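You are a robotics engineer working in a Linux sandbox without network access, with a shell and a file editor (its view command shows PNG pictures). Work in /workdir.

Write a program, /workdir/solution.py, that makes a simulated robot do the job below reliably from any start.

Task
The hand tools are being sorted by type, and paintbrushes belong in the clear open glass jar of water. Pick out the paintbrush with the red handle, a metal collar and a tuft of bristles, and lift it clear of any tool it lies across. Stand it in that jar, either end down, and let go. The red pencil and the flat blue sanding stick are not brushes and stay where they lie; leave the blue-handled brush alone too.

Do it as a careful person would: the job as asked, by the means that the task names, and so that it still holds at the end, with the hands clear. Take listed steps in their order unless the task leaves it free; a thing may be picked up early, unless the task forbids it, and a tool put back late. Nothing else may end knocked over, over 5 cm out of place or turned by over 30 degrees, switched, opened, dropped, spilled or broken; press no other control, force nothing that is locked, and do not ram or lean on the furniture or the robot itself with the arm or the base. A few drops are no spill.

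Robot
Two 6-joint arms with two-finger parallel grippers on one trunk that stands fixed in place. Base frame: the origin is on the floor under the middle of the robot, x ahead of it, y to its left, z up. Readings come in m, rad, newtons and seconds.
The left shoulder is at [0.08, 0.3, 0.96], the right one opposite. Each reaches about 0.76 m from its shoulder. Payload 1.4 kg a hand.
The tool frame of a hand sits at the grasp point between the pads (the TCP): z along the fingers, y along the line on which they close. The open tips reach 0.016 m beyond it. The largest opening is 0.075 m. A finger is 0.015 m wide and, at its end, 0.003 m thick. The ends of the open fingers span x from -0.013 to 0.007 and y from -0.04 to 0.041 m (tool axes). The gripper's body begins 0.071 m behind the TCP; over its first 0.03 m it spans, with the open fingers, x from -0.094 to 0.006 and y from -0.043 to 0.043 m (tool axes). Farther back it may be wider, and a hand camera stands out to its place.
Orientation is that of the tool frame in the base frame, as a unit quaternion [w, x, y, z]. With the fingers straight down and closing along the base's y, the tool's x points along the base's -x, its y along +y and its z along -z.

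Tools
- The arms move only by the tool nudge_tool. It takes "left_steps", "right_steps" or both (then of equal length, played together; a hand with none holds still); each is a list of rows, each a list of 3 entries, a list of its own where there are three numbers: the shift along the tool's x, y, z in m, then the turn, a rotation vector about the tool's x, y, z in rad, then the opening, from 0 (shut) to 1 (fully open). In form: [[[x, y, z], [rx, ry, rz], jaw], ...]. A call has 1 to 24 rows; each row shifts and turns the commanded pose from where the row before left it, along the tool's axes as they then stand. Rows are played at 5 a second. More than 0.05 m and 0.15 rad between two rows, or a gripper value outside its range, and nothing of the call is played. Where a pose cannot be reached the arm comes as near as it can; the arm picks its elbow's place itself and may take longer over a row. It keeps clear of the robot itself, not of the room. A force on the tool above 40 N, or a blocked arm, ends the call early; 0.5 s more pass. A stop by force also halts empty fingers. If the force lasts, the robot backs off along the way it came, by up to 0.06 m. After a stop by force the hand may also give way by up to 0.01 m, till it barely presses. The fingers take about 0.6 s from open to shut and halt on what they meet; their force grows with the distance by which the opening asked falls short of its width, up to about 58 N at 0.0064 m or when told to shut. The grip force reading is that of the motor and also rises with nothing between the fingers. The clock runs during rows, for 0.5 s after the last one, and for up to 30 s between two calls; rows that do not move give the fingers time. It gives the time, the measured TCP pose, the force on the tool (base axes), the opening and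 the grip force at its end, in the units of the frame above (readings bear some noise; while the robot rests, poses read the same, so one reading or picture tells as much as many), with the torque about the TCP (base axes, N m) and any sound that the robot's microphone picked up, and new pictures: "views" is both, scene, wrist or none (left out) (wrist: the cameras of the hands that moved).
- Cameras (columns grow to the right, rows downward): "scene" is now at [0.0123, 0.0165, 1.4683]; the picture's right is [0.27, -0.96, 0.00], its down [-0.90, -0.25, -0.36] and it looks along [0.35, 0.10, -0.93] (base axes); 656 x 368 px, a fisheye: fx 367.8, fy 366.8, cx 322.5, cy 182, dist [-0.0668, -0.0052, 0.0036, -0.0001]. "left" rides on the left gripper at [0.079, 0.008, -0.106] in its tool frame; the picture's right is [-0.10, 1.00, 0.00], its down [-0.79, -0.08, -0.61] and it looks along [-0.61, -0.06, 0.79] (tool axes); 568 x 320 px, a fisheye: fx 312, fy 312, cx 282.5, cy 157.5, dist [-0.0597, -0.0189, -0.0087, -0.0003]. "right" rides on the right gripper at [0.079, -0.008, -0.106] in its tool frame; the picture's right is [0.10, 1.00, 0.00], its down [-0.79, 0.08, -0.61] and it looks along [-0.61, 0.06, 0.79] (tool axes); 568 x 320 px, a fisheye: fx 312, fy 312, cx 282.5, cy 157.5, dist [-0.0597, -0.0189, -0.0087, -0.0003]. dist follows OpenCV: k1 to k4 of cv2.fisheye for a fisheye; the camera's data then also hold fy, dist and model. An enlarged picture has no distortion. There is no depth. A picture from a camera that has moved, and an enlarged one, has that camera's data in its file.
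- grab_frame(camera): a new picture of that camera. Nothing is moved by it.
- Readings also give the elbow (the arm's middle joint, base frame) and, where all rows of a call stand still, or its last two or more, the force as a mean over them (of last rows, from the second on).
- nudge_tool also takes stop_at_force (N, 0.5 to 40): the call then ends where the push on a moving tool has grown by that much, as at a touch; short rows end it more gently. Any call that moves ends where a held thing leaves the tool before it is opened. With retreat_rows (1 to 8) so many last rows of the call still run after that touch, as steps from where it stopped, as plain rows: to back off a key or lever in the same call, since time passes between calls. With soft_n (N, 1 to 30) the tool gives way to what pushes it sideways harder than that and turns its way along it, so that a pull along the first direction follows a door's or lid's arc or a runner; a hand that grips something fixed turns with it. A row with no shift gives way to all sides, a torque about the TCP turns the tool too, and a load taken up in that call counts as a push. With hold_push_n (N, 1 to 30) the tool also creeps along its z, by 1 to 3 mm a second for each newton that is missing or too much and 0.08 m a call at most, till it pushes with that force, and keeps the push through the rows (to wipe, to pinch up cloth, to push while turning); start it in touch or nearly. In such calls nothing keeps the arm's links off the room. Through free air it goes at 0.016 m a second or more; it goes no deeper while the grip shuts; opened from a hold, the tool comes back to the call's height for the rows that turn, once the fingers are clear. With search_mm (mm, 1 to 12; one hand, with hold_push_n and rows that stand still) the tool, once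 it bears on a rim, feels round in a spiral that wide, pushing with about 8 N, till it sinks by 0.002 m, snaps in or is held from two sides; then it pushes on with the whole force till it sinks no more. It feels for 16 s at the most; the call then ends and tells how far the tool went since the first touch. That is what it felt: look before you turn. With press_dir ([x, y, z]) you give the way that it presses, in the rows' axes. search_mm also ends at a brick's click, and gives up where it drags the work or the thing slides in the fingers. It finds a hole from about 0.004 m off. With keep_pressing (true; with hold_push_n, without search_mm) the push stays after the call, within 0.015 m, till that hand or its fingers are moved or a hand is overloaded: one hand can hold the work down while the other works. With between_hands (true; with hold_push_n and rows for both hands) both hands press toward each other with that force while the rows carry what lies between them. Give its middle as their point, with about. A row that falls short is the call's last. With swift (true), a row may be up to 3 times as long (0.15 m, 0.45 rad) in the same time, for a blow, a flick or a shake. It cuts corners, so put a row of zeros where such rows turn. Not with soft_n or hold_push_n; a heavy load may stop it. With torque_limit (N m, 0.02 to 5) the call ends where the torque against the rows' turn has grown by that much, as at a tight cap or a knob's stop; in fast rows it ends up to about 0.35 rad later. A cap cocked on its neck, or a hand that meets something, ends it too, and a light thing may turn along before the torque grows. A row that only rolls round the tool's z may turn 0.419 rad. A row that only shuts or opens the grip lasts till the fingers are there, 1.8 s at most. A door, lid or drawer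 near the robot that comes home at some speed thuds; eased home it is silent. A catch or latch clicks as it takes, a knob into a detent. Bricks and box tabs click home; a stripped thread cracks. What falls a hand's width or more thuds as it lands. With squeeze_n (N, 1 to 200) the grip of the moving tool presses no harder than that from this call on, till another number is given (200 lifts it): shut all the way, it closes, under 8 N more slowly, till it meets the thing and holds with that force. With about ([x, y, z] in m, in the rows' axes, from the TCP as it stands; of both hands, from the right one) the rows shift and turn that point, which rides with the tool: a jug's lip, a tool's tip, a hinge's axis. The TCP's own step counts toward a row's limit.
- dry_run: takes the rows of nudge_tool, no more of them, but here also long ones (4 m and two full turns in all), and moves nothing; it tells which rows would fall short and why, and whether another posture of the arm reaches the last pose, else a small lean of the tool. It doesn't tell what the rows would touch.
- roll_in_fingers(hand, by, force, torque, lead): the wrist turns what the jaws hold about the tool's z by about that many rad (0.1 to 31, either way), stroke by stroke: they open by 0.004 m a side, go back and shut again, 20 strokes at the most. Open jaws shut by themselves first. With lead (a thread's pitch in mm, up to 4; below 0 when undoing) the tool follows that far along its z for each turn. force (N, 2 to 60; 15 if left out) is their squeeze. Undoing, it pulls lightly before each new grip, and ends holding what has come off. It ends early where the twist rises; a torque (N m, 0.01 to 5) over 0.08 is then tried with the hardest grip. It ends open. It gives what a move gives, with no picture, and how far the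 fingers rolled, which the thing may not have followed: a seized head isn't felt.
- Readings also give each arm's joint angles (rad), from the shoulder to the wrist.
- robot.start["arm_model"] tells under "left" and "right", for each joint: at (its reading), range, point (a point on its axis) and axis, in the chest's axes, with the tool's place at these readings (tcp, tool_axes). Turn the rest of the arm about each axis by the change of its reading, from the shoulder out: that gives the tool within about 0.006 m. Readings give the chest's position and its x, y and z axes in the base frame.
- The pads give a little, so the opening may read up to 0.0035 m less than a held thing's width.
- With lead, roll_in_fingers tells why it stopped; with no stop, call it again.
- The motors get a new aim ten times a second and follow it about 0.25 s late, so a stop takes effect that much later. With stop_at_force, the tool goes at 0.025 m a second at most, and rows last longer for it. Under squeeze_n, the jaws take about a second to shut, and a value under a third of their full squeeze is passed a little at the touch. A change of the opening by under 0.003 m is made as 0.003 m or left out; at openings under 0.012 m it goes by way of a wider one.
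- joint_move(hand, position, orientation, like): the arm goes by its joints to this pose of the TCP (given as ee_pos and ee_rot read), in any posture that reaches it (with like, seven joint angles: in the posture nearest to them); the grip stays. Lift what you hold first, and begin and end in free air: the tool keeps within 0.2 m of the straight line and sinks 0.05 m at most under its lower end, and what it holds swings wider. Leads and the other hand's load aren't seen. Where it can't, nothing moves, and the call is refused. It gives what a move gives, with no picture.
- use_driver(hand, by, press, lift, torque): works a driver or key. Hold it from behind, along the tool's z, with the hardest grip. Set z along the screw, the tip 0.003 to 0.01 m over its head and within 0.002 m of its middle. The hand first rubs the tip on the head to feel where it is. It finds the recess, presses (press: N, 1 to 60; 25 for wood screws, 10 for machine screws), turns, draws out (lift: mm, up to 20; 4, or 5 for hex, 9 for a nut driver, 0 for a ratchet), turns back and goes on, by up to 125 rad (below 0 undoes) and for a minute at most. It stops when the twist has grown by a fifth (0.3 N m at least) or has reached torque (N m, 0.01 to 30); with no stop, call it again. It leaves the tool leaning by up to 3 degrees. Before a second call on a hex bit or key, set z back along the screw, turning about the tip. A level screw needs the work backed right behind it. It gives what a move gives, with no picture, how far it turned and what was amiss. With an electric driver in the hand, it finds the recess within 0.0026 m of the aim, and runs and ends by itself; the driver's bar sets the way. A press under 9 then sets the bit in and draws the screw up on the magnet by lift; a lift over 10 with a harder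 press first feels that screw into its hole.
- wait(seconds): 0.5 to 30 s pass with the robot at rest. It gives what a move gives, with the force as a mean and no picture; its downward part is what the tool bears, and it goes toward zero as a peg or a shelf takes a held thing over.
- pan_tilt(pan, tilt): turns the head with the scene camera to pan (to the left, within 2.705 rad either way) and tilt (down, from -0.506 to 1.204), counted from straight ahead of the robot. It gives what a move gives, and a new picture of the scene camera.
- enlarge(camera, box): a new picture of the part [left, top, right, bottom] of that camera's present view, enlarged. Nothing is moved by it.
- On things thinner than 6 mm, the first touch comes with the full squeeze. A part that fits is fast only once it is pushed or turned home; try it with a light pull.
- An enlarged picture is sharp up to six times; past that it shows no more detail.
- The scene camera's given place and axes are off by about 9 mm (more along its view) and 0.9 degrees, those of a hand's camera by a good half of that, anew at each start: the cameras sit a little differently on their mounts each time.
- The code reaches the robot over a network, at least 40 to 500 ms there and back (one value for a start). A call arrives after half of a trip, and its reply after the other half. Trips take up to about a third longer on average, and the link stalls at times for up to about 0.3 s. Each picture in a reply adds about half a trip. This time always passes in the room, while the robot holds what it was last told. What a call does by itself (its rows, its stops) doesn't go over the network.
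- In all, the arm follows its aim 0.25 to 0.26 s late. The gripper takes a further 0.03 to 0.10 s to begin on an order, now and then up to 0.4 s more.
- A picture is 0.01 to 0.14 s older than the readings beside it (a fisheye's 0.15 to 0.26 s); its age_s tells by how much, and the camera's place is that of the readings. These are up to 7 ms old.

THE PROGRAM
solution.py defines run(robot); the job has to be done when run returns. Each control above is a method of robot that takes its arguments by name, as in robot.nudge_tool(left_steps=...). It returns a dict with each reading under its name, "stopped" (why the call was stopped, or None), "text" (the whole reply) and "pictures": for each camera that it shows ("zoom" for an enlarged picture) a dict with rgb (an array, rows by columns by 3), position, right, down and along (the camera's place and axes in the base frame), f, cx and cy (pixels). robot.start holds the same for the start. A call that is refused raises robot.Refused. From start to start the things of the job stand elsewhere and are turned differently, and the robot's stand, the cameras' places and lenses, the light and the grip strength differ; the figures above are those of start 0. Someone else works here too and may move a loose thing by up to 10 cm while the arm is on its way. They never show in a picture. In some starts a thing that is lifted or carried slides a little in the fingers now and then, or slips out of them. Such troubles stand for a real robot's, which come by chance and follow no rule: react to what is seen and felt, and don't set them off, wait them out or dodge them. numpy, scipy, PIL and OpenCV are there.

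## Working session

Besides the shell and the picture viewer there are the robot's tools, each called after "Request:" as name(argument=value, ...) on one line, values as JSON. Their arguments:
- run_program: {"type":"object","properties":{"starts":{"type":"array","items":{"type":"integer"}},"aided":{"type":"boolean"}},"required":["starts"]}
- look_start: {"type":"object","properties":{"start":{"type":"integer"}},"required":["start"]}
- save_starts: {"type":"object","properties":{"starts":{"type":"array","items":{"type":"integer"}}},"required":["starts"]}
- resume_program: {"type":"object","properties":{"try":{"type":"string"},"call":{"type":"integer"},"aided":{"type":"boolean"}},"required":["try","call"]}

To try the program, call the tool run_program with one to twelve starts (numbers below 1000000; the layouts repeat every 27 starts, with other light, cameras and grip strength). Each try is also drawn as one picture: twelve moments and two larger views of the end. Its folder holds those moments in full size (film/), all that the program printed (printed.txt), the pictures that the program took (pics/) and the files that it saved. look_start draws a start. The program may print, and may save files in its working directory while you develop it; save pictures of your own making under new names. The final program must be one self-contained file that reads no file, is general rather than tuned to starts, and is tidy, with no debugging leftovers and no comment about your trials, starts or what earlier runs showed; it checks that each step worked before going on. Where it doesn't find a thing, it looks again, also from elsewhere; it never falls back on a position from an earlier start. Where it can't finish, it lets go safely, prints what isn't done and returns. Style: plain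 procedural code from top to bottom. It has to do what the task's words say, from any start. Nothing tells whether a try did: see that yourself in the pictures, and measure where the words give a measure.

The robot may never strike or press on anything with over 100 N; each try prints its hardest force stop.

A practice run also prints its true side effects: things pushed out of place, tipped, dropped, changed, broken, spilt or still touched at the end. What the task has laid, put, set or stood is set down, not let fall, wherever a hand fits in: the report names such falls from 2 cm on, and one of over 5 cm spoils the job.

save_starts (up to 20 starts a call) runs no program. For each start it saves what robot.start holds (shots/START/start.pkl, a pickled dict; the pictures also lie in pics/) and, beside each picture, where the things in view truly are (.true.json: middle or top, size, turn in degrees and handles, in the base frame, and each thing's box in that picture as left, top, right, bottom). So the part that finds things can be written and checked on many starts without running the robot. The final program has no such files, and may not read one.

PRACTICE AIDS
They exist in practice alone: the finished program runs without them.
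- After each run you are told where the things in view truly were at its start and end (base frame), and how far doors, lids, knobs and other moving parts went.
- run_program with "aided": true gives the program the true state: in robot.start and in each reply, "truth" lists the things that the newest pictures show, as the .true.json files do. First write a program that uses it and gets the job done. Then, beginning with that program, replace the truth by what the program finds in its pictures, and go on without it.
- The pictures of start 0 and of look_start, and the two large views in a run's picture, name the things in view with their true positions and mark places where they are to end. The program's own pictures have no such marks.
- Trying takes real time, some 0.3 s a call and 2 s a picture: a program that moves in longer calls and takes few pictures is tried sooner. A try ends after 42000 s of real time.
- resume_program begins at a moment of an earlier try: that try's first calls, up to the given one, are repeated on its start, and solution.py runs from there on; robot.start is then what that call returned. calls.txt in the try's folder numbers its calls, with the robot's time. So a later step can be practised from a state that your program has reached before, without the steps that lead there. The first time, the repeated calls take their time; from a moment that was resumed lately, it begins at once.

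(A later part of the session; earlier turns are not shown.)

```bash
        change = np.linalg.solve(rates @ rates.transpose(0, 2, 1) + 1e-4 * np.eye(6), rates @ error[..., None])[..., 0]
        angles = np.clip(angles + change / np.maximum(1, np.abs(change).max(1, keepdims=True) / 0.4), low, high)
    room = np.minimum(angles - low, high - angles).min(1)
    return angles, np.where(np.linalg.norm(error, axis=1) < 0.001, room, -1)


def hand_spheres(positions, rotations):
    centres = positions[:, None] + HAND[:, :3] @ rotations.as_matrix().reshape(-1, 3, 3).transpose(0, 2, 1)
    return np.dstack([centres, np.tile(HAND[:, 3], (len(centres), 1))])


def arm_spheres(bot, hand, angles):
    positions, rotations, _, points = forward(bot, hand, angles)
    forearm = [np.c_[points[3] + part * (points[2] - points[3]), np.full(len(angles), 0.05)] for part in (0, 0.25, 0.5, 0.75)]
    return np.concatenate([hand_spheres(positions, rotations), np.stack(forearm, 1)], 1)


def bench_gap(spheres):
    return (spheres[..., 2] - spheres[..., 3]).min(-1) - BENCH


def jar_gap(spheres, rim):
    beside = np.linalg.norm(spheres[..., :2] - rim[:2], axis=-1) - JAR_RADIUS
    return (np.hypot(beside.clip(0), (spheres[..., 2] - RIM).clip(0)) - spheres[..., 3]).min(-1)


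def sight_gap(spheres, eyes, targets):
    """By how much the lines of sight from eyes to targets miss the spheres."""
    eyes = np.reshape(eyes, (-1, 1, 3))
    sight, centres = np.reshape(targets, (-1, 1, 3)) - eyes, spheres[..., :3] - eyes
    part = ((centres * sight).sum(-1) / (sight * sight).sum(-1)).clip(0, 1)
    return (np.linalg.norm(centres - part[..., None] * sight, axis=-1) - spheres[..., 3]).min(-1)


# ---------------------------------------------------------------- moving

def hand_pose(reading, hand):
    return np.array(reading[hand + "_ee_pos"]), Rotation.from_quat(np.roll(reading[hand + "_ee_rot"], -1))


def joint_angles(bot, hand):
    return np.array(bot.now[hand + "_joint angles"])[JOINTS]


def play(bot, hand, steps, **options):
    """Play (shift, turn) steps with the jaws as last set; False if the robot stopped them."""
    rows = [[list(map(float, shift)), list(map(float, turn)), bot.jaw[hand]] for shift, turn in steps]
    for first in range(0, len(rows), 24):
        bot.now = bot.robot.nudge_tool(**{hand + "_steps": rows[first:first + 24]}, **options)
        if bot.now["stopped"]:
            print(f"The {hand} hand was stopped: {bot.now['stopped']}")
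            return False
    return True


def set_jaws(bot, hand, opening, rows=3, **options):
    bot.jaw[hand] = opening
    return play(bot, hand, [(np.zeros(3), np.zeros(3))] * rows, **options)


def follow(bot, hand, poses, step):
    """Go through the poses in straight lines."""
    position, rotation = hand_pose(bot.now, hand)
    steps = []
    for next_position, next_rotation in poses:
        shift, turn = next_position - position, (rotation.inv() * next_rotation).as_rotvec()
        count = 1 + int(max(np.linalg.norm(shift) / step, np.linalg.norm(turn) / 0.13))
        for row in range(count):
            steps.append(((rotation * Rotation.from_rotvec(turn * row / count)).inv().apply(shift / count), turn / count))
        position, rotation = next_position, next_rotation
    return play(bot, hand, steps)


def move(bot, hand, position, rotation, step=0.03, within=0.02):
    """Go straight to a pose and make up for the arm's sag and friction; False if it isn't reached."""
    for _ in range(4):
        if not follow(bot, hand, [(position, rotation)], step):
            return False
        here, facing = hand_pose(bot.now, hand)
        miss = np.linalg.norm(here - position) + 0.1 * (facing.inv() * rotation).magnitude()
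        print("  move", hand, bot.now["t"], here, (here - position).round(4), round(miss, 4))  # DEBUG
        if miss < within:
            break
    return miss < max(within, 0.012)


def travel(bot, hand, position, rotation, tip=None):
    """Go a long way by the joints, in an arc that keeps the hand and a held brush above the jar."""
    start = joint_angles(bot, hand)
    goal, room = inverse(bot, hand, position[None], rotation)
    if room[0] < 0:
        return False
    part = np.linspace(0, 1, 4 + int(np.abs(goal - start).max() / 0.09))[:, None]
    for rise in np.arange(0, 0.6, 0.05):
        positions, rotations, _, _ = forward(bot, hand, start + part * (goal - start) - rise * np.sin(np.pi * part) * np.eye(6)[1])
        height = bench_gap(hand_spheres(positions, rotations))
        if tip is not None:
            height = np.minimum(height, (positions + rotations.apply(tip))[:, 2] - BENCH)
        if height.min() >= min(height[0], height[-1], RIM - BENCH + 0.04) - 0.002:
            break
    if not follow(bot, hand, zip(positions[1:], rotations[1:]), 0.04):
        return False
    return np.linalg.norm(hand_pose(bot.now, hand)[0] - position) < 0.015 or move(bot, hand, position, rotation)


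def raised(hand, positions):
    """Places above the height of the jar, and a little nearer to the shoulder for the sake of reach."""
    return positions * [1, 1, 0] + (RIM + 0.055) * UP + 0.04 * unit(([0.06, 0.3 * SIDE[hand], 0] - positions) * [1, 1, 0])


def lift(bot, hand):
    position, rotation = hand_pose(bot.now, hand)
    if position[2] > RIM + 0.045:
        return True
    return follow(bot, hand, [(position + 0.03 * UP, rotation), (raised(hand, position), rotation)], 0.015)


def park(bot, hand):
    """Take an empty hand out to its side, off the head camera's view of the bench."""
    position = np.array([0.34, 0.42 * SIDE[hand], RIM + 0.1])
    if np.linalg.norm(hand_pose(bot.now, hand)[0] - position) > 0.03:
        lift(bot, hand)
        bot.jaw[hand] = OPEN
        travel(bot, hand, position, Rotation.from_rotvec(np.pi * Y))


def touch_bench(bot, hand):
    """Creep along the fingers until they rest on the bench; False if they don't get there."""
    for rows in (12, 5, 5, 5):
        before = hand_pose(bot.now, hand)[0]
        if not set_jaws(bot, hand, bot.jaw[hand], rows, hold_push_n=3):
            return False
        after = hand_pose(bot.now, hand)[0]
        print("  touch", after, (after - before).round(4), bot.now[hand + "_wrist_force"])  # DEBUG
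        if before[2] - after[2] < 0.002 and after[2] < BENCH + FINGERTIP + 0.016:
            return True
    return False


def holds_brush(bot, hand):
    return bot.jaw[hand] == SHUT and 0.001 < bot.now[hand + "_grip_width"] < 0.0085


# ---------------------------------------------------------------- looking

def turn_head(bot, pan, tilt):
    bot.now = bot.robot.pan_tilt(pan=pan, tilt=tilt)
    bot.head = bot.now["pictures"]["scene"]


def camera_at(bot, hand, position, rotation):
    """A hand's camera with the tool in that pose."""
    first_position, first_rotation = hand_pose(bot.robot.start, hand)
    return moved_camera(bot.robot.start["pictures"][hand], first_position, position, rotation * first_rotation.inv())


def close_up(bot, camera, point, radius):
    """An enlarged picture of what lies within the radius of a point."""
    view = bot.head if camera == "scene" else camera_at(bot, camera, *hand_pose(bot.now, camera))
    size = np.array(view["rgb"].shape[1::-1])
    half = np.clip(view["f"] * radius / np.linalg.norm(point - view["position"]), 55, size.min() / 2)
    middle = np.clip(project(view, point - bot.shift[camera] * (camera == "scene")), half, size - half)
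    box = [int(edge) for edge in (*(middle - half), *(middle + half))]
    picture = bot.robot.enlarge(camera=camera, box=box)["pictures"]["zoom"]
    shift = bot.shift[camera] if camera == "scene" else hand_pose(bot.now, camera)[1].apply(bot.shift[camera])
    return dict(picture, position=picture["position"] + shift)


def bench_views(bot, first):
    """Overlapping pictures of the bench: the part in front, then its sides and back with the head turned."""
    for pan, tilt, middles in ((0, 0.85, [(0.57, 0.14 * first), (0.57, -0.14 * first)]),
                               (0.3 * first, 0.8, [(0.55, 0.38 * first), (0.8, 0.17 * first), (0.55, 0)]),
                               (-0.3 * first, 0.8, [(0.55, -0.38 * first), (0.8, -0.17 * first), (0.55, 0)])):
        if abs(bot.now["head pan, tilt"][0] - pan) + abs(bot.now["head pan, tilt"][1] - tilt) > 0.02 or bot.head is None:
            turn_head(bot, pan, tilt)
        for middle in middles:
            yield np.r_[middle, LYING], close_up(bot, "scene", np.r_[middle, LYING], 0.23)


def see_rim(picture, around, half):
    rim, clearness = find_rim(picture, around, half)
    print("  rim", rim.round(4), round(float(clearness), 2))  # DEBUG
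    return rim if clearness > 0.38 else None


def look_for_jar(bot):
    """The middle of the jar's rim, or None."""
    for middle, picture in bench_views(bot, -1):
        guess, clearness = find_rim(picture, middle, 0.22)
        rim = see_rim(close_up(bot, "scene", guess, 0.1), guess, 0.03) if clearness > 0.25 else None
        if rim is not None:
            return rim
    return None


def look_for_brush(bot):
    """The lying brush's handle (thin end, collar end) and the picture that shows it, or None."""
    doubtful = None
    for middle, overview in bench_views(bot, 1):
        bars = [bar for bar in find_red_bars(overview, middle, X, Y, 0.26)[::2] if np.linalg.norm(bar[1] - bar[0]) > 0.04]
        for rough in sorted(bars, key=lambda bar: -sum(brush_marks(overview, bar) + brush_marks(overview, bar[::-1]))):
            picture = close_up(bot, "scene", rough.mean(0), 0.14)
            for bar in find_red_bars(picture, rough.mean(0), X, Y, 0.14):
                tapers, tufted = brush_marks(picture, bar)
                axis, length = unit(bar[1] - bar[0]), np.linalg.norm(bar[1] - bar[0])
                print("  bar", bar.round(3).tolist(), round(length, 3), tapers, tufted, brush_marks.last)  # DEBUG
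                if tapers and tufted and abs(length - HANDLE) < 0.02:
                    return np.array([bar[1] - HANDLE * axis, bar[1]]), picture
                if doubtful is None and (tapers or tufted) and 0.07 < length < HANDLE + 0.012:
                    thin = bar[0] if tapers else bar[1] - HANDLE * axis
                    doubtful = np.array([thin, thin + HANDLE * axis]), picture
    return doubtful


def bar_miss(bar, point, axis):
    """How badly a bar fits the line through a point along an axis."""
    direction = unit(bar[1] - bar[0])
    return np.linalg.norm(np.cross(point - bar[0], direction)) + 0.08 * np.linalg.norm(direction - axis)


def track_lying_brush(bot, hand, handle, within):
    """The handle as the hand's camera sees it, if it still lies about where it did."""
    position, rotation = hand_pose(bot.now, hand)
    picture = close_up(bot, hand, position + rotation.apply([0.012, 0, 0.03]), 0.1)
    if not bot.shift[hand].any():
        error = fingertip_error(picture, position, rotation, bot.now[hand + "_grip_width"])
        if error is not None:
            bot.shift[hand] = -error
            picture["position"] = picture["position"] - rotation.apply(error)
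    axis = unit(handle[1] - handle[0])
    end = int(axis @ rotation.apply(X) < 0)         # the end that points away from the camera is in view
    bars = [bar for bar in find_red_bars(picture, handle.mean(0), X, Y, 0.14)
            if np.linalg.norm(bar[end] - handle[end]) < within and bar_miss(bar, handle.mean(0), axis) < within]
    for bar in sorted(bars, key=lambda bar: bar_miss(bar, handle.mean(0), axis)):
        marks = brush_marks(picture, bar)
        print("  track", bar.round(4).tolist(), marks, brush_marks.last, (bar[end] - handle[end]).round(4))  # DEBUG
        if marks[end] or within < 0.02:
            return bar[end] + np.outer(np.arange(2) - end, HANDLE * unit(bar[1] - bar[0]))
    return None


def sight_plane(picture, bar):
    """Axes of the plane that holds a bar and the camera that saw it."""
    axis = unit(bar[1] - bar[0])
    return axis, unit(np.cross(axis, np.cross(axis, bar[0] - picture["position"])))


def facing_plane(picture, point):
    sight = unit(point - picture["position"])
    side = unit(np.cross(sight, UP))
    return side, np.cross(side, sight)


def measure_held_brush(bot, hand, hold, rim, within):
    """Update the hold from two cameras; gives the rim's place, or None if brush or jar isn't seen."""
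    position, rotation = hand_pose(bot.now, hand)
    down = rotation.apply(hold.down)
    red_end = position + rotation.apply(hold.tip) - hold.bare * down
    middle = red_end - 0.025 * down
    above = close_up(bot, "scene", (middle + rim) / 2, 0.13)
    rim = see_rim(above, rim, 0.04)
    if rim is None:
        return None
    beside = align_on_rim(close_up(bot, OTHER[hand], (middle + rim) / 2, 0.125), rim)
    if beside is None:
        return None

    plane = facing_plane(above, middle)
    seen_down = unit(down @ np.transpose(plane) @ plane)
    bars = [bar for bar in find_red_bars(above, middle, *plane, 0.09) if bar_miss(bar, middle, seen_down) < within]
    if not bars:
        print("  no bar from above")  # DEBUG
        return None
    bar = min(bars, key=lambda bar: bar_miss(bar, middle, seen_down))
    bars = [bar for bar in find_red_bars(beside, bar.mean(0), *sight_plane(above, bar), 0.12)
            if bar_miss(bar, middle, down) < within and np.linalg.norm(bar[1] - red_end) < within]
    if not bars:
        print("  no bar from beside")  # DEBUG
        return None
    bar = min(bars, key=lambda bar: bar_miss(bar, middle, down))

    # The handle runs through the fingers; what it misses them by is the head camera's error.
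    down = unit(bar[1] - bar[0])
    pinch = position + rotation.apply(hold.pinch)
    error = bar[1] + down * (pinch[2] - bar[1][2]) / down[2] - pinch
    print("  measured: end moved", (bar[1] - red_end).round(4), "turned", np.degrees(np.linalg.norm(down - rotation.apply(hold.down))).round(1), "error", error.round(4), "middle-rim", (bar[1] + (hold.bare - 0.087) * down - rim).round(4), down.round(3), [np.subtract(b["centre"], j["centre"]) - [0, 0, 0.034] for t in [bot.robot.grab_frame(camera=OTHER[hand]).get("truth")] if t for b in t for j in t if b["name"] == "red paintbrush" and j["name"] == "rinse jar"] if "truth" in bot.robot.start else "")  # DEBUG
    bot.shift["scene"] = bot.shift["scene"] - error
    hold.down = rotation.inv().apply(down)
    hold.tip = rotation.inv().apply(bar[1] + hold.bare * down - error - position)
    return rim - error


def stands_in_jar(bot, watcher, rim):
    """Whether two cameras show a red handle that rises out of the jar's mouth."""
    above = close_up(bot, "scene", rim + 0.02 * UP, 0.13)
    rim = see_rim(above, rim, 0.04)
    beside = None if rim is None else align_on_rim(close_up(bot, watcher, rim + 0.02 * UP, 0.125), rim)
    if beside is None:
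        return False
    for seen in find_red_bars(above, rim, *facing_plane(above, rim), 0.11)[::2]:
        for low, high in find_red_bars(beside, seen.mean(0), *sight_plane(above, seen), 0.14):
            rising = unit(high - low)
            if rising[2] > np.cos(np.radians(50)) and high[2] > RIM + 0.03 and low[2] < RIM + 0.015:
                mouth = low + rising * (RIM - low[2]) / rising[2]
                print("  stands", (mouth - rim).round(4), rising.round(2), low.round(3), high.round(3))  # DEBUG
                if np.linalg.norm(mouth - rim) < JAR_RADIUS:
                    return True
    return False


# ---------------------------------------------------------------- choosing poses

def grip_pose(bot, hand, point, along, pitch, rim):
    """The most upright reachable tool pose that pinches a lying handle at a point, and its roll; or None.

    The tool's x runs along the handle, with the fingers pitched forward along it.
    """
    rolls = np.radians(np.arange(-40, 41, 4))
    upright = Rotation.from_matrix(np.c_[along, np.cross(along, UP), -UP]) * Rotation.from_rotvec(-pitch * Y).inv().inv()
    rotations = Rotation.from_rotvec(np.outer(rolls, along)) * upright
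    positions = point - rotations.apply([0, 0, 0.008])
    stages = [positions, positions - rotations.apply([0, 0, 0.08]), raised(hand, positions)]
    room = inverse(bot, hand, np.concatenate(stages), Rotation.concatenate([rotations] * 3))[1].reshape(3, -1)
    spheres = hand_spheres(positions, rotations)
    fine = (room.min(0) > 0.12) & (bench_gap(spheres[:, 2:]) > 0.015)
    for stage in stages:
        fine &= jar_gap(hand_spheres(stage, rotations), rim) > 0.012
    if not fine.any():
        return None
    best = np.argmin(np.where(fine, np.abs(rolls) - np.minimum(room.min(0), 0.4), np.inf))
    return positions[best], rotations[best], abs(rolls[best])


def stand_pose(bot, hand, hold, rim):
    """The direction of lean and the tool rotation with which to stand the held brush in the jar, or None."""
    headings, spins = np.radians(list(product(range(0, 360, 20), range(0, 360, 12)))).T
    leans = np.c_[np.cos(headings), np.sin(headings), np.zeros(len(headings))]
    hanging = Rotation.align_vectors([-UP], [hold.down])[0]
    rotations = Rotation.from_rotvec(LEAN * np.cross(UP, leans)) * Rotation.from_rotvec(np.outer(spins, UP)) * hanging
    positions = np.r_[rim[:2], FOOT_HEIGHT] - FOOT_OFFSET * leans - rotations.apply(hold.tip)
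    spheres = hand_spheres(positions, rotations)
    gap = np.minimum(bench_gap(spheres) - 0.01, jar_gap(spheres, rim))
    keep = (gap > 0.014) & (rotations.apply(UP)[:, 0] > -0.2)
    if not keep.any():
        return None
    leans, rotations, positions, gap = leans[keep], rotations[keep], positions[keep], gap[keep]
    angles, room = inverse(bot, hand, rim + HOVER * UP - rotations.apply(hold.tip), rotations)
    room = np.minimum(room, inverse(bot, hand, positions, rotations)[1])
    spheres, eye, downs = arm_spheres(bot, hand, angles), bot.head["position"], rotations.apply(hold.down)
    shown = [rim + HOVER * UP - length * downs for length in (hold.bare, hold.bare + 0.035)] + [rim]
    view = np.min([sight_gap(spheres, eye, target) for target in shown], 0)
    broadside = np.linalg.norm(np.cross(downs, unit(rim - eye)), axis=1)
    score = np.minimum(room, 0.6) + 25 * np.minimum(view, 0.02) + np.minimum(broadside, 0.8) + 10 * np.minimum(gap, 0.03)
    best = np.argmax(np.where(room > 0.25, score, -np.inf))
    print("  stand", hand, leans[best].round(2), rotations[best].apply(UP).round(2), "room %.2f view %.3f broadside %.2f gap %.3f" % (room[best], view[best], broadside[best], gap[best]))  # DEBUG
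    return (leans[best], rotations[best], spheres[best]) if room[best] > 0.25 else None


def watch_pose(bot, watcher, rim, down, busy):
    """A pose from which a free hand sees the jar's mouth across the head camera's view, or None."""
    mount = camera_at(bot, watcher, np.zeros(3), Rotation.identity())
    headings, heights = np.radians(list(product(range(0, 360, 10), (20, 28, 36)))).T
    sights = np.c_[np.cos(headings) * np.cos(heights), np.sin(headings) * np.cos(heights), -np.sin(heights)]
    rights = unit(np.cross(UP, sights))
    cameras = Rotation.from_matrix(np.stack([rights, np.cross(sights, rights), sights], 2)) * Rotation.from_rotvec(-0.2 * X)
    rotations = cameras * Rotation.from_matrix(np.array([mount["right"], mount["down"], mount["along"]]))
    eyes = rim - 0.3 * sights
    positions = eyes - rotations.apply(mount["position"])
    angles, room = inverse(bot, watcher, positions, rotations)
    spheres, target = arm_spheres(bot, watcher, angles), rim + HOVER * UP - 0.06 * down
    apart = (np.linalg.norm(spheres[:, :, None, :3] - busy[:, :3], axis=-1) - spheres[:, :, None, 3] - busy[:, 3]).min((1, 2))
    view = np.min([sight_gap(busy, eyes, rim), sight_gap(busy, eyes, target),
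                   sight_gap(spheres, bot.head["position"], rim), sight_gap(spheres, bot.head["position"], target)], 0)
    crossing = np.abs(unit(target - eyes) @ unit(np.cross(down, target - bot.head["position"])))
    fine = (room > 0.15) & (apart > 0.04)
    best = np.argmax(np.where(fine, np.minimum(crossing, 0.8) + 15 * np.minimum(view, 0.03) + np.minimum(room, 0.4) + 3 * np.minimum(apart, 0.1), -np.inf))
    print("  watch", watcher, np.degrees([headings[best], heights[best]]), "room %.2f view %.3f crossing %.2f apart %.3f" % (room[best], view[best], crossing[best], apart[best]))  # DEBUG
    return (positions[best], rotations[best]) if fine[best] else None


def grip_place(handle, grip):
    """The point to pinch, the way of the tool's x, and the brush's end that is to go down."""
    axis = unit(handle[1] - handle[0])
    down, tip = (axis, handle[1] + HEAD * axis) if grip.tuft_down else (-axis, handle[0])
    return tip - grip.length * down, grip.flip * down, tip


def hold_of(handle, grip, position, rotation):
    """How the brush sits in the tool frame once the fingers have shut on it in that pose."""
    point, along, tip = grip_place(handle, grip)
    pinch = rotation.inv().apply(point - position) * [1, 0, 1]
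    down = unit(rotation.inv().apply(grip.flip * along) * [1, 0, 1])
    return SimpleNamespace(pinch=pinch, down=down, tip=pinch + grip.length * down, bare=HEAD * grip.tuft_down)


def choose_grip(bot, handle, picture, rim):
    """The hand and grip for the lying brush, best one from which it can be stood in the jar; or None."""
    axis, grips = unit(handle[1] - handle[0]), []
    for tuft_down, lengths in ((True, (0.13, 0.122, 0.138, 0.114, 0.146)), (False, (0.12, 0.112, 0.104))):
        places = [handle[1] + (HEAD - length) * axis if tuft_down else handle[0] + length * axis for length in lengths]
        taken = [clutter(picture, place, axis) + 0.01 * rank for rank, place in enumerate(places)]
        for hand, flip, pitch in product(OTHER, (1, -1), np.radians([20, 5, -10, -25])):
            grip = SimpleNamespace(hand=hand, tuft_down=tuft_down, flip=flip, pitch=pitch, length=lengths[np.argmin(taken)])
            grip.pose = grip_pose(bot, hand, *grip_place(handle, grip)[:2], pitch, rim)
            if grip.pose is not None:
                grip.cost = grip.pose[2] - 0.4 * flip * pitch + 2 * min(taken) + 0.1 * (not tuft_down) + 0.1 * (flip < 0)
                grips.append(grip)
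    grips.sort(key=lambda grip: grip.cost)
    for grip in grips:
        if stand_pose(bot, grip.hand, hold_of(handle, grip, *grip.pose[:2]), rim) is not None:
            return grip
    return grips[0] if grips else None


# ---------------------------------------------------------------- the steps of the job

def pick_up(bot, grip, handle, rim):
    """Pinch the handle and lift it; gives how it is held, or None."""
    hand, (position, rotation, _) = grip.hand, grip.pose
    bot.jaw[hand] = STRADDLE
    if not (lift(bot, hand) and travel(bot, hand, raised(hand, position), rotation)):
        return None
    for height, within in ((0.08, 0.06), (0.05, 0.03), (0.035, 0.018)):
        if not move(bot, hand, position - rotation.apply([0, 0, height]), rotation, 0.02, 0.02 if height > 0.04 else 0.005):
            return None
        handle = track_lying_brush(bot, hand, handle, within)
        pose = None if handle is None else grip_pose(bot, hand, *grip_place(handle, grip)[:2], grip.pitch, rim)
        if pose is None:
            print("The brush isn't where it was seen, or can't be reached there.")
            return None
        position, rotation, _ = pose
    if not (move(bot, hand, position - rotation.apply([0, 0, 0.028]), rotation, 0.01, 0.004) and touch_bench(bot, hand)):
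        return None

    handle = track_lying_brush(bot, hand, handle, 0.018)
    position, rotation = hand_pose(bot.now, hand)
    print("  between", None if handle is None else rotation.inv().apply(grip_place(handle, grip)[0] - position).round(4))  # DEBUG
    if handle is None or abs(rotation.inv().apply(grip_place(handle, grip)[0] - position)[1]) > 0.012:
        print("The handle isn't between the fingers.")
        return None
    # A leaning hand rises off the bench as it shuts, so it is lowered again half way.
    set_jaws(bot, hand, NARROW)
    set_jaws(bot, hand, NARROW, 6, hold_push_n=3)
    set_jaws(bot, hand, SHUT)
    hold = hold_of(handle, grip, *hand_pose(bot.now, hand))
    print("  shut", bot.now[hand + "_grip_width"], hand_pose(bot.now, hand)[0], hold)  # DEBUG
    if holds_brush(bot, hand):
        lift(bot, hand)
    if holds_brush(bot, hand):
        return hold
    print("The fingers don't hold the brush.")
    return None


def aim_at_jar(bot, hand, hold):
    """Hang the brush over the jar's mouth; gives the rim and the direction of lean, or None."""
    rim = look_for_jar(bot)
    stand = None if rim is None else stand_pose(bot, hand, hold, rim)
    if stand is None:
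        return None
    lean, rotation, spheres = stand
    down = rotation.apply(hold.down)
    watch = watch_pose(bot, OTHER[hand], rim, down, spheres)
    if watch is None or not (lift(bot, OTHER[hand]) and travel(bot, OTHER[hand], *watch)):
        return None
    if not travel(bot, hand, rim + HOVER * UP - rotation.apply(hold.tip), rotation, hold.tip):
        return None
    for look in range(5):
        rim = measure_held_brush(bot, hand, hold, rim, 0.07) if holds_brush(bot, hand) else None
        if rim is None:
            return None
        position, rotation = hand_pose(bot.now, hand)
        turn = Rotation.align_vectors([down], [rotation.apply(hold.down)])[0]
        goal = rim + HOVER / 2 * UP
        if look and np.linalg.norm(position + rotation.apply(hold.tip) - goal) < 0.008 and turn.magnitude() < 0.07:
            return rim, lean
        if not move(bot, hand, goal - (turn * rotation).apply(hold.tip), turn * rotation, 0.015, 0.005):
            return None
    return None


def lower_into_jar(bot, hand, hold, rim, lean):
    """Bring the brush's low end down to the jar's bottom; if that fails, draw it out again."""
    top, rotation = hand_pose(bot.now, hand)
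    tip = rotation.apply(hold.tip)
    foot = np.r_[rim[:2], FOOT_HEIGHT] - FOOT_OFFSET * lean
    fine = move(bot, hand, rim - 0.008 * lean - 0.02 * UP - tip, rotation, 0.01, 0.006)
    fine = fine and move(bot, hand, foot + 0.008 * UP - tip, rotation, 0.008, 0.006)
    fine = fine and move(bot, hand, foot - tip, rotation, 0.004, 0.004)
    print("  lowered", [t for t in (bot.robot.grab_frame(camera=OTHER[hand]).get("truth") or []) if t["name"] in ("red paintbrush", "rinse jar")])  # DEBUG
    if fine and holds_brush(bot, hand):
        return True
    move(bot, hand, top, rotation, 0.01)
    return False


def let_go(bot, hand):
    """Open the fingers gently and draw them back along themselves."""
    for opening in (NARROW, 0.7):
        set_jaws(bot, hand, opening)
    position, rotation = hand_pose(bot.now, hand)
    back = position - rotation.apply([0, 0, 0.07]) + 0.01 * UP
    follow(bot, hand, [(back, rotation), (back + 0.04 * UP, rotation)], 0.015)


def lay_down(bot, hand, hold, rim):
    """Lay the held brush across the front of the bench, where either hand can take it."""
    park(bot, OTHER[hand])
    picture, spots = close_up(bot, "scene", np.array([0.55, 0, LYING]), 0.3), []
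    level = hold.down * np.sign(hold.down[0])
    for x, y in product((0.5, 0.54, 0.58), (-0.1, -0.05, 0, 0.05, 0.1)):
        point, along = np.array([x, y, LYING]), -SIDE[hand] * Y
        brush = [point + length * along * np.sign(hold.down[0]) for length in (-0.04, 0, 0.04, 0.08, 0.12)]
        pose = grip_pose(bot, hand, point, along, np.arctan2(level[2], level[0]), rim)
        if pose is not None and jar_gap(np.c_[brush, np.zeros(5)], rim) > 0.04:
            spots.append((pose[2] + abs(y) + 2 * sum(clutter(picture, place, Y) for place in brush), *pose[:2]))
    if spots:
        _, position, rotation = min(spots, key=lambda spot: spot[0])
        if (travel(bot, hand, raised(hand, position), rotation, hold.tip)
                and move(bot, hand, position - rotation.apply([0, 0, 0.035]), rotation, 0.015)):
            touch_bench(bot, hand)
    let_go(bot, hand)


def run(robot):
    bot = SimpleNamespace(robot=robot, now=robot.start, head=None, jaw=dict.fromkeys(OTHER, OPEN),
                          shift={camera: np.zeros(3) for camera in ("scene", *OTHER)})
    trouble = "the brush could not be stood in the jar"
    for attempt in range(8):
        rim = look_for_jar(bot)
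        found = None if rim is None else look_for_brush(bot)
        grip = None if found is None else choose_grip(bot, *found, rim)
        print("grip", grip and {k: v for k, v in vars(grip).items() if k != "pose"}, grip and grip.pose[2])  # DEBUG
        if grip is None:
            trouble = "the jar wasn't found" if rim is None else "the brush wasn't found" if found is None else "the brush is out of reach"
            if attempt:
                break
        else:
            hand = grip.hand
            hold = pick_up(bot, grip, found[0], rim)
            for _ in range(3):
                if hold is None or not holds_brush(bot, hand):
                    break
                aim = aim_at_jar(bot, hand, hold)
                if aim is not None and lower_into_jar(bot, hand, hold, *aim):
                    let_go(bot, hand)
                    park(bot, hand)
                    if stands_in_jar(bot, OTHER[hand], aim[0]):
                        park(bot, OTHER[hand])
                        print("The red brush stands in the jar.")
                        return
            if hold is not None and holds_brush(bot, hand):
                lay_down(bot, hand, hold, rim)
            elif bot.jaw[hand] == SHUT:
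                set_jaws(bot, hand, STRADDLE)
        for hand in OTHER:
            park(bot, hand)
    print(f"Not done: {trouble}.")
EOF
cd dev; cat > t3.py <<'EOF'
import sys; sys.path.insert(0,'/workdir')
from solution import *; import solution as S
from data import *; import pickle,time,json
np.set_printoptions(precision=3,suppress=True,linewidth=200)
D=load(); st=pickle.load(open('../shots/0/start.pkl','rb'))
for k,d in D.items():
    bot=SimpleNamespace(robot=SimpleNamespace(start=st),now=st,head=d['scene']['pic'])
    P=d['brush']['pic']; c=np.array(T(d['scene'],'red paintbrush')['centre']); rim=np.r_[T(d['scene'],'rinse jar')['centre'][:2],RIM]
    print(k,rim[:2],[(brush_marks(P,b),brush_marks.last) for b in find_red_bars(P,c*[1,1,0]+LYING*UP,X,Y,0.2)].__repr__().replace('np.float64','').replace('False','F').replace('True','T'))
    h=[b for b in find_red_bars(P,c*[1,1,0]+LYING*UP,X,Y,0.2) if all(brush_marks(P,b))][0]
    t=time.time(); g=choose_grip(bot,h,P,rim); t1=time.time()-t
    print('  grip',g.hand,g.tuft_down,g.flip,np.degrees([g.pitch,g.pose[2]]),g.length,g.pose[1].apply(UP),'%.1fs'%t1)
    hold=hold_of(h,g,*g.pose[:2])
    import io,contextlib
    with contextlib.redirect_stdout(io.StringIO()): s=stand_pose(bot,g.hand,hold,rim)
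    watch_pose(bot,OTHER[g.hand],rim,s[1].apply(hold.down),s[2])
    e=d['pre']; fingertip_error(e['pic'],*hand_pose(e['read'],'left'),e['read']['left_grip_width'])
EOF
python3 t3.py
```

```text
28 [ 0.47  -0.061] [((F, F), ((13.0), (13.0), -0.01)), ((F, F), ((13.0), (13.0), -0.0)), ((F, F), ((13.0), (15.0), -0.03)), ((T, T), ((6.0), (12.0), 0.38))]
  stand left [ 0.5  -0.87  0.  ] [ 0.32 -0.94 -0.11] room 0.67 view 0.021 broadside 0.82 gap 0.015
  grip left False 1 [20.  8.] 0.12 [ 0.13  -0.342 -0.931] 1.2s
  watch right [40. 20.] room 0.75 view 0.044 crossing 0.86 apart 0.102
  tips [[-0.0032, -0.0163], [-0.0027, 0.019]] 0.0296
29 [ 0.675 -0.086] [((F, F), ((13.0), (13.0), -0.0)), ((F, F), ((13.0), (13.0), -0.0)), ((F, F), ((12.0), (14.25), -0.02)), ((T, T), ((5.25), (11.0), 0.32))]
  stand left [-0.17 -0.98  0.  ] [ 0.46 -0.89 -0.02] room 0.47 view -0.006 broadside 0.77 gap 0.015
  grip left True 1 [20. 20.] 0.13 [ 0.313  0.35  -0.883] 1.3s
  watch right [60. 20.] room 0.53 view 0.048 crossing 0.89 apart 0.060
  tips [[-0.0007, -0.0148], [-0.0001, 0.0201]] 0.0301
30 [ 0.506 -0.091] [((F, F), ((13.0), (13.0), -0.01)), ((F, F), ((13.0), (13.0), -0.01)), ((F, F), ((13.0), (15.0), -0.02)), ((T, T), ((6.0), (11.0), 0.34))]
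  stand left [1. 0. 0.] [ 0.48 -0.86 -0.15] room 0.85 view 0.034 broadside 0.90 gap 0.035
  grip left True 1 [ 5. 20.] 0.13 [ 0.341  0.086 -0.936] 1.3s
  watch right [60. 20.] room 0.88 view 0.056 crossing 0.88 apart 0.152
  tips [[-0.0052, -0.0195], [-0.0047, 0.0142]] 0.0304
31 [ 0.481 -0.055] [((F, F), ((13.25), (14.0), 0.0)), ((F, F), ((13.0), (13.0), 0.0)), ((F, F), ((13.0), (15.0), -0.03)), ((T, T), ((6.25), (12.0), 0.36))]
  stand left [ 0.5  -0.87  0.  ] [ 0.32 -0.94 -0.11] room 0.73 view 0.021 broadside 0.82 gap 0.023
  grip left True 1 [20. 16.] 0.13 [ 0.253  0.346 -0.903] 1.4s
  watch right [50. 20.] room 0.89 view 0.054 crossing 0.91 apart 0.103
  tips [[-0.0056, -0.0212], [-0.0057, 0.0128]] 0.0302
32 [ 0.589 -0.162] [((F, F), ((14.0), (14.0), -0.0)), ((F, F), ((14.0), (14.0), -0.0)), ((F, F), ((13.0), (15.0), -0.02)), ((T, T), ((6.0), (12.0), 0.35))]
  stand left [-0.5  -0.87  0.  ] [ 0.06 -1.   -0.04] room 0.58 view 0.006 broadside 0.68 gap 0.017
  grip left True 1 [20. 20.] 0.13 [ 0.323  0.34  -0.883] 1.3s
  watch right [60. 20.] room 0.62 view 0.048 crossing 0.85 apart 0.066
  tips [[-0.0017, 0.0213], [-0.0012, -0.0148]] 0.0307
33 [ 0.553 -0.217] [((F, F), ((13.0), (13.0), -0.01)), ((F, F), ((13.0), (13.0), -0.0)), ((F, F), ((13.0), (15.0), -0.03)), ((T, T), ((6.0), (11.0), 0.36))]
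  stand left [1. 0. 0.] [ 0.99  0.   -0.12] room -1.00 view -0.037 broadside 0.92 gap 0.015
  stand left [0.94 0.34 0.  ] [ 0.52 -0.86 -0.  ] room 0.71 view 0.031 broadside 0.90 gap 0.018
  grip left True 1 [5. 8.] 0.13 [ 0.14   0.085 -0.986] 1.4s
  watch right [50. 20.] room 0.76 view 0.056 crossing 0.81 apart 0.166
  tips [[-0.0022, -0.0156], [-0.0017, 0.0189]] 0.0303
34 [0.508 0.01 ] [((F, F), ((14.0), (14.0), -0.01)), ((F, F), ((14.0), (14.0), -0.0)), ((F, F), ((13.0), (15.0), -0.02)), ((T, T), ((6.0), (11.25), 0.33))]
  stand left [ 0.5  -0.87  0.  ] [ 0.32 -0.94 -0.11] room 0.67 view 0.023 broadside 0.81 gap 0.023
  grip left True 1 [20. 20.] 0.13 [ 0.321  0.342 -0.883] 1.2s
  watch right [50. 20.] room 1.04 view 0.054 crossing 0.86 apart 0.103
  tips [[-0.0027, -0.0187], [-0.0032, 0.0153]] 0.0302
35 [ 0.551 -0.137] [((F, F), ((13.0), (13.0), -0.01)), ((F, F), ((13.0), (13.0), -0.01)), ((F, F), ((12.0), (14.0), -0.02)), ((T, T), ((5.0), (11.0), 0.32))]
  stand left [ 0.5  -0.87  0.  ] [ 0.32 -0.94 -0.11] room 0.80 view 0.022 broadside 0.88 gap 0.015
  grip left False 1 [20.  4.] 0.12 [ 0.069 -0.341 -0.937] 1.2s
  watch right [40. 20.] room 1.01 view 0.044 crossing 0.87 apart 0.102
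  tips [[-0.0026, -0.0187], [-0.0022, 0.0139]] 0.0307
36 [ 0.474 -0.151] [((F, F), ((13.0), (13.0), -0.01)), ((F, F), ((13.0), (13.0), -0.0)), ((F, F), ((12.0), (15.0), -0.03)), ((T, T), ((6.0), (11.0), 0.33))]
  stand left [1. 0. 0.] [ 0.48 -0.86 -0.15] room 0.85 view 0.027 broadside 0.89 gap 0.035
  grip left True 1 [5. 8.] 0.13 [ 0.137  0.089 -0.986] 1.3s
  watch right [50. 20.] room 0.90 view 0.056 crossing 0.84 apart 0.150
  tips [[0.0004, -0.0225], [0.0008, 0.0119]] 0.0304
38 [ 0.618 -0.084] [((F, F), ((13.25), (13.0), -0.0)), ((F, F), ((13.0), (13.0), -0.01)), ((F, F), ((13.0), (15.0), -0.03)), ((T, T), ((6.0), (11.0), 0.34))]
  stand left [0.94 0.34 0.  ] [ 0.67 -0.74 -0.09] room 0.91 view 0.031 broadside 0.93 gap 0.028
  grip left True 1 [ 5. 20.] 0.13 [ 0.341  0.085 -0.936] 1.3s
  watch right [60. 20.] room 0.74 view 0.056 crossing 0.82 apart 0.155
  tips [[-0.0042, -0.017], [-0.0037, 0.0143]] 0.0297
39 [ 0.466 -0.135] [((F, F), ((13.0), (13.0), -0.01)), ((F, F), ((13.0), (13.0), -0.0)), ((F, F), ((12.25), (14.25), -0.03)), ((T, T), ((6.0), (11.0), 0.32))]
  stand left [1. 0. 0.] [ 0.48 -0.86 -0.15] room 0.81 view 0.029 broadside 0.88 gap 0.035
  grip left True 1 [5. 4.] 0.13 [ 0.069  0.088 -0.994] 1.3s
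  watch right [50. 20.] room 0.86 view 0.056 crossing 0.83 apart 0.150
  tips [[-0.0101, -0.0145], [-0.0097, 0.0184]] 0.0296
40 [ 0.685 -0.021] [((F, F), ((13.0), (13.0), -0.01)), ((F, F), ((14.0), (14.0), -0.0)), ((F, F), ((13.0), (15.0), -0.02)), ((T, T), ((6.0), (13.0), 0.32))]
  stand left [ 0.77 -0.64  0.  ] [ 0.8  -0.59 -0.12] room 0.42 view 0.008 broadside 0.93 gap 0.015
  grip left False 1 [20. 16.] 0.12 [ 0.265 -0.338 -0.903] 1.2s
  watch right [60. 20.] room 0.56 view 0.044 crossing 0.90 apart 0.074
  tips [[-0.0086, 0.0176], [-0.0082, -0.0183]] 0.0301
```

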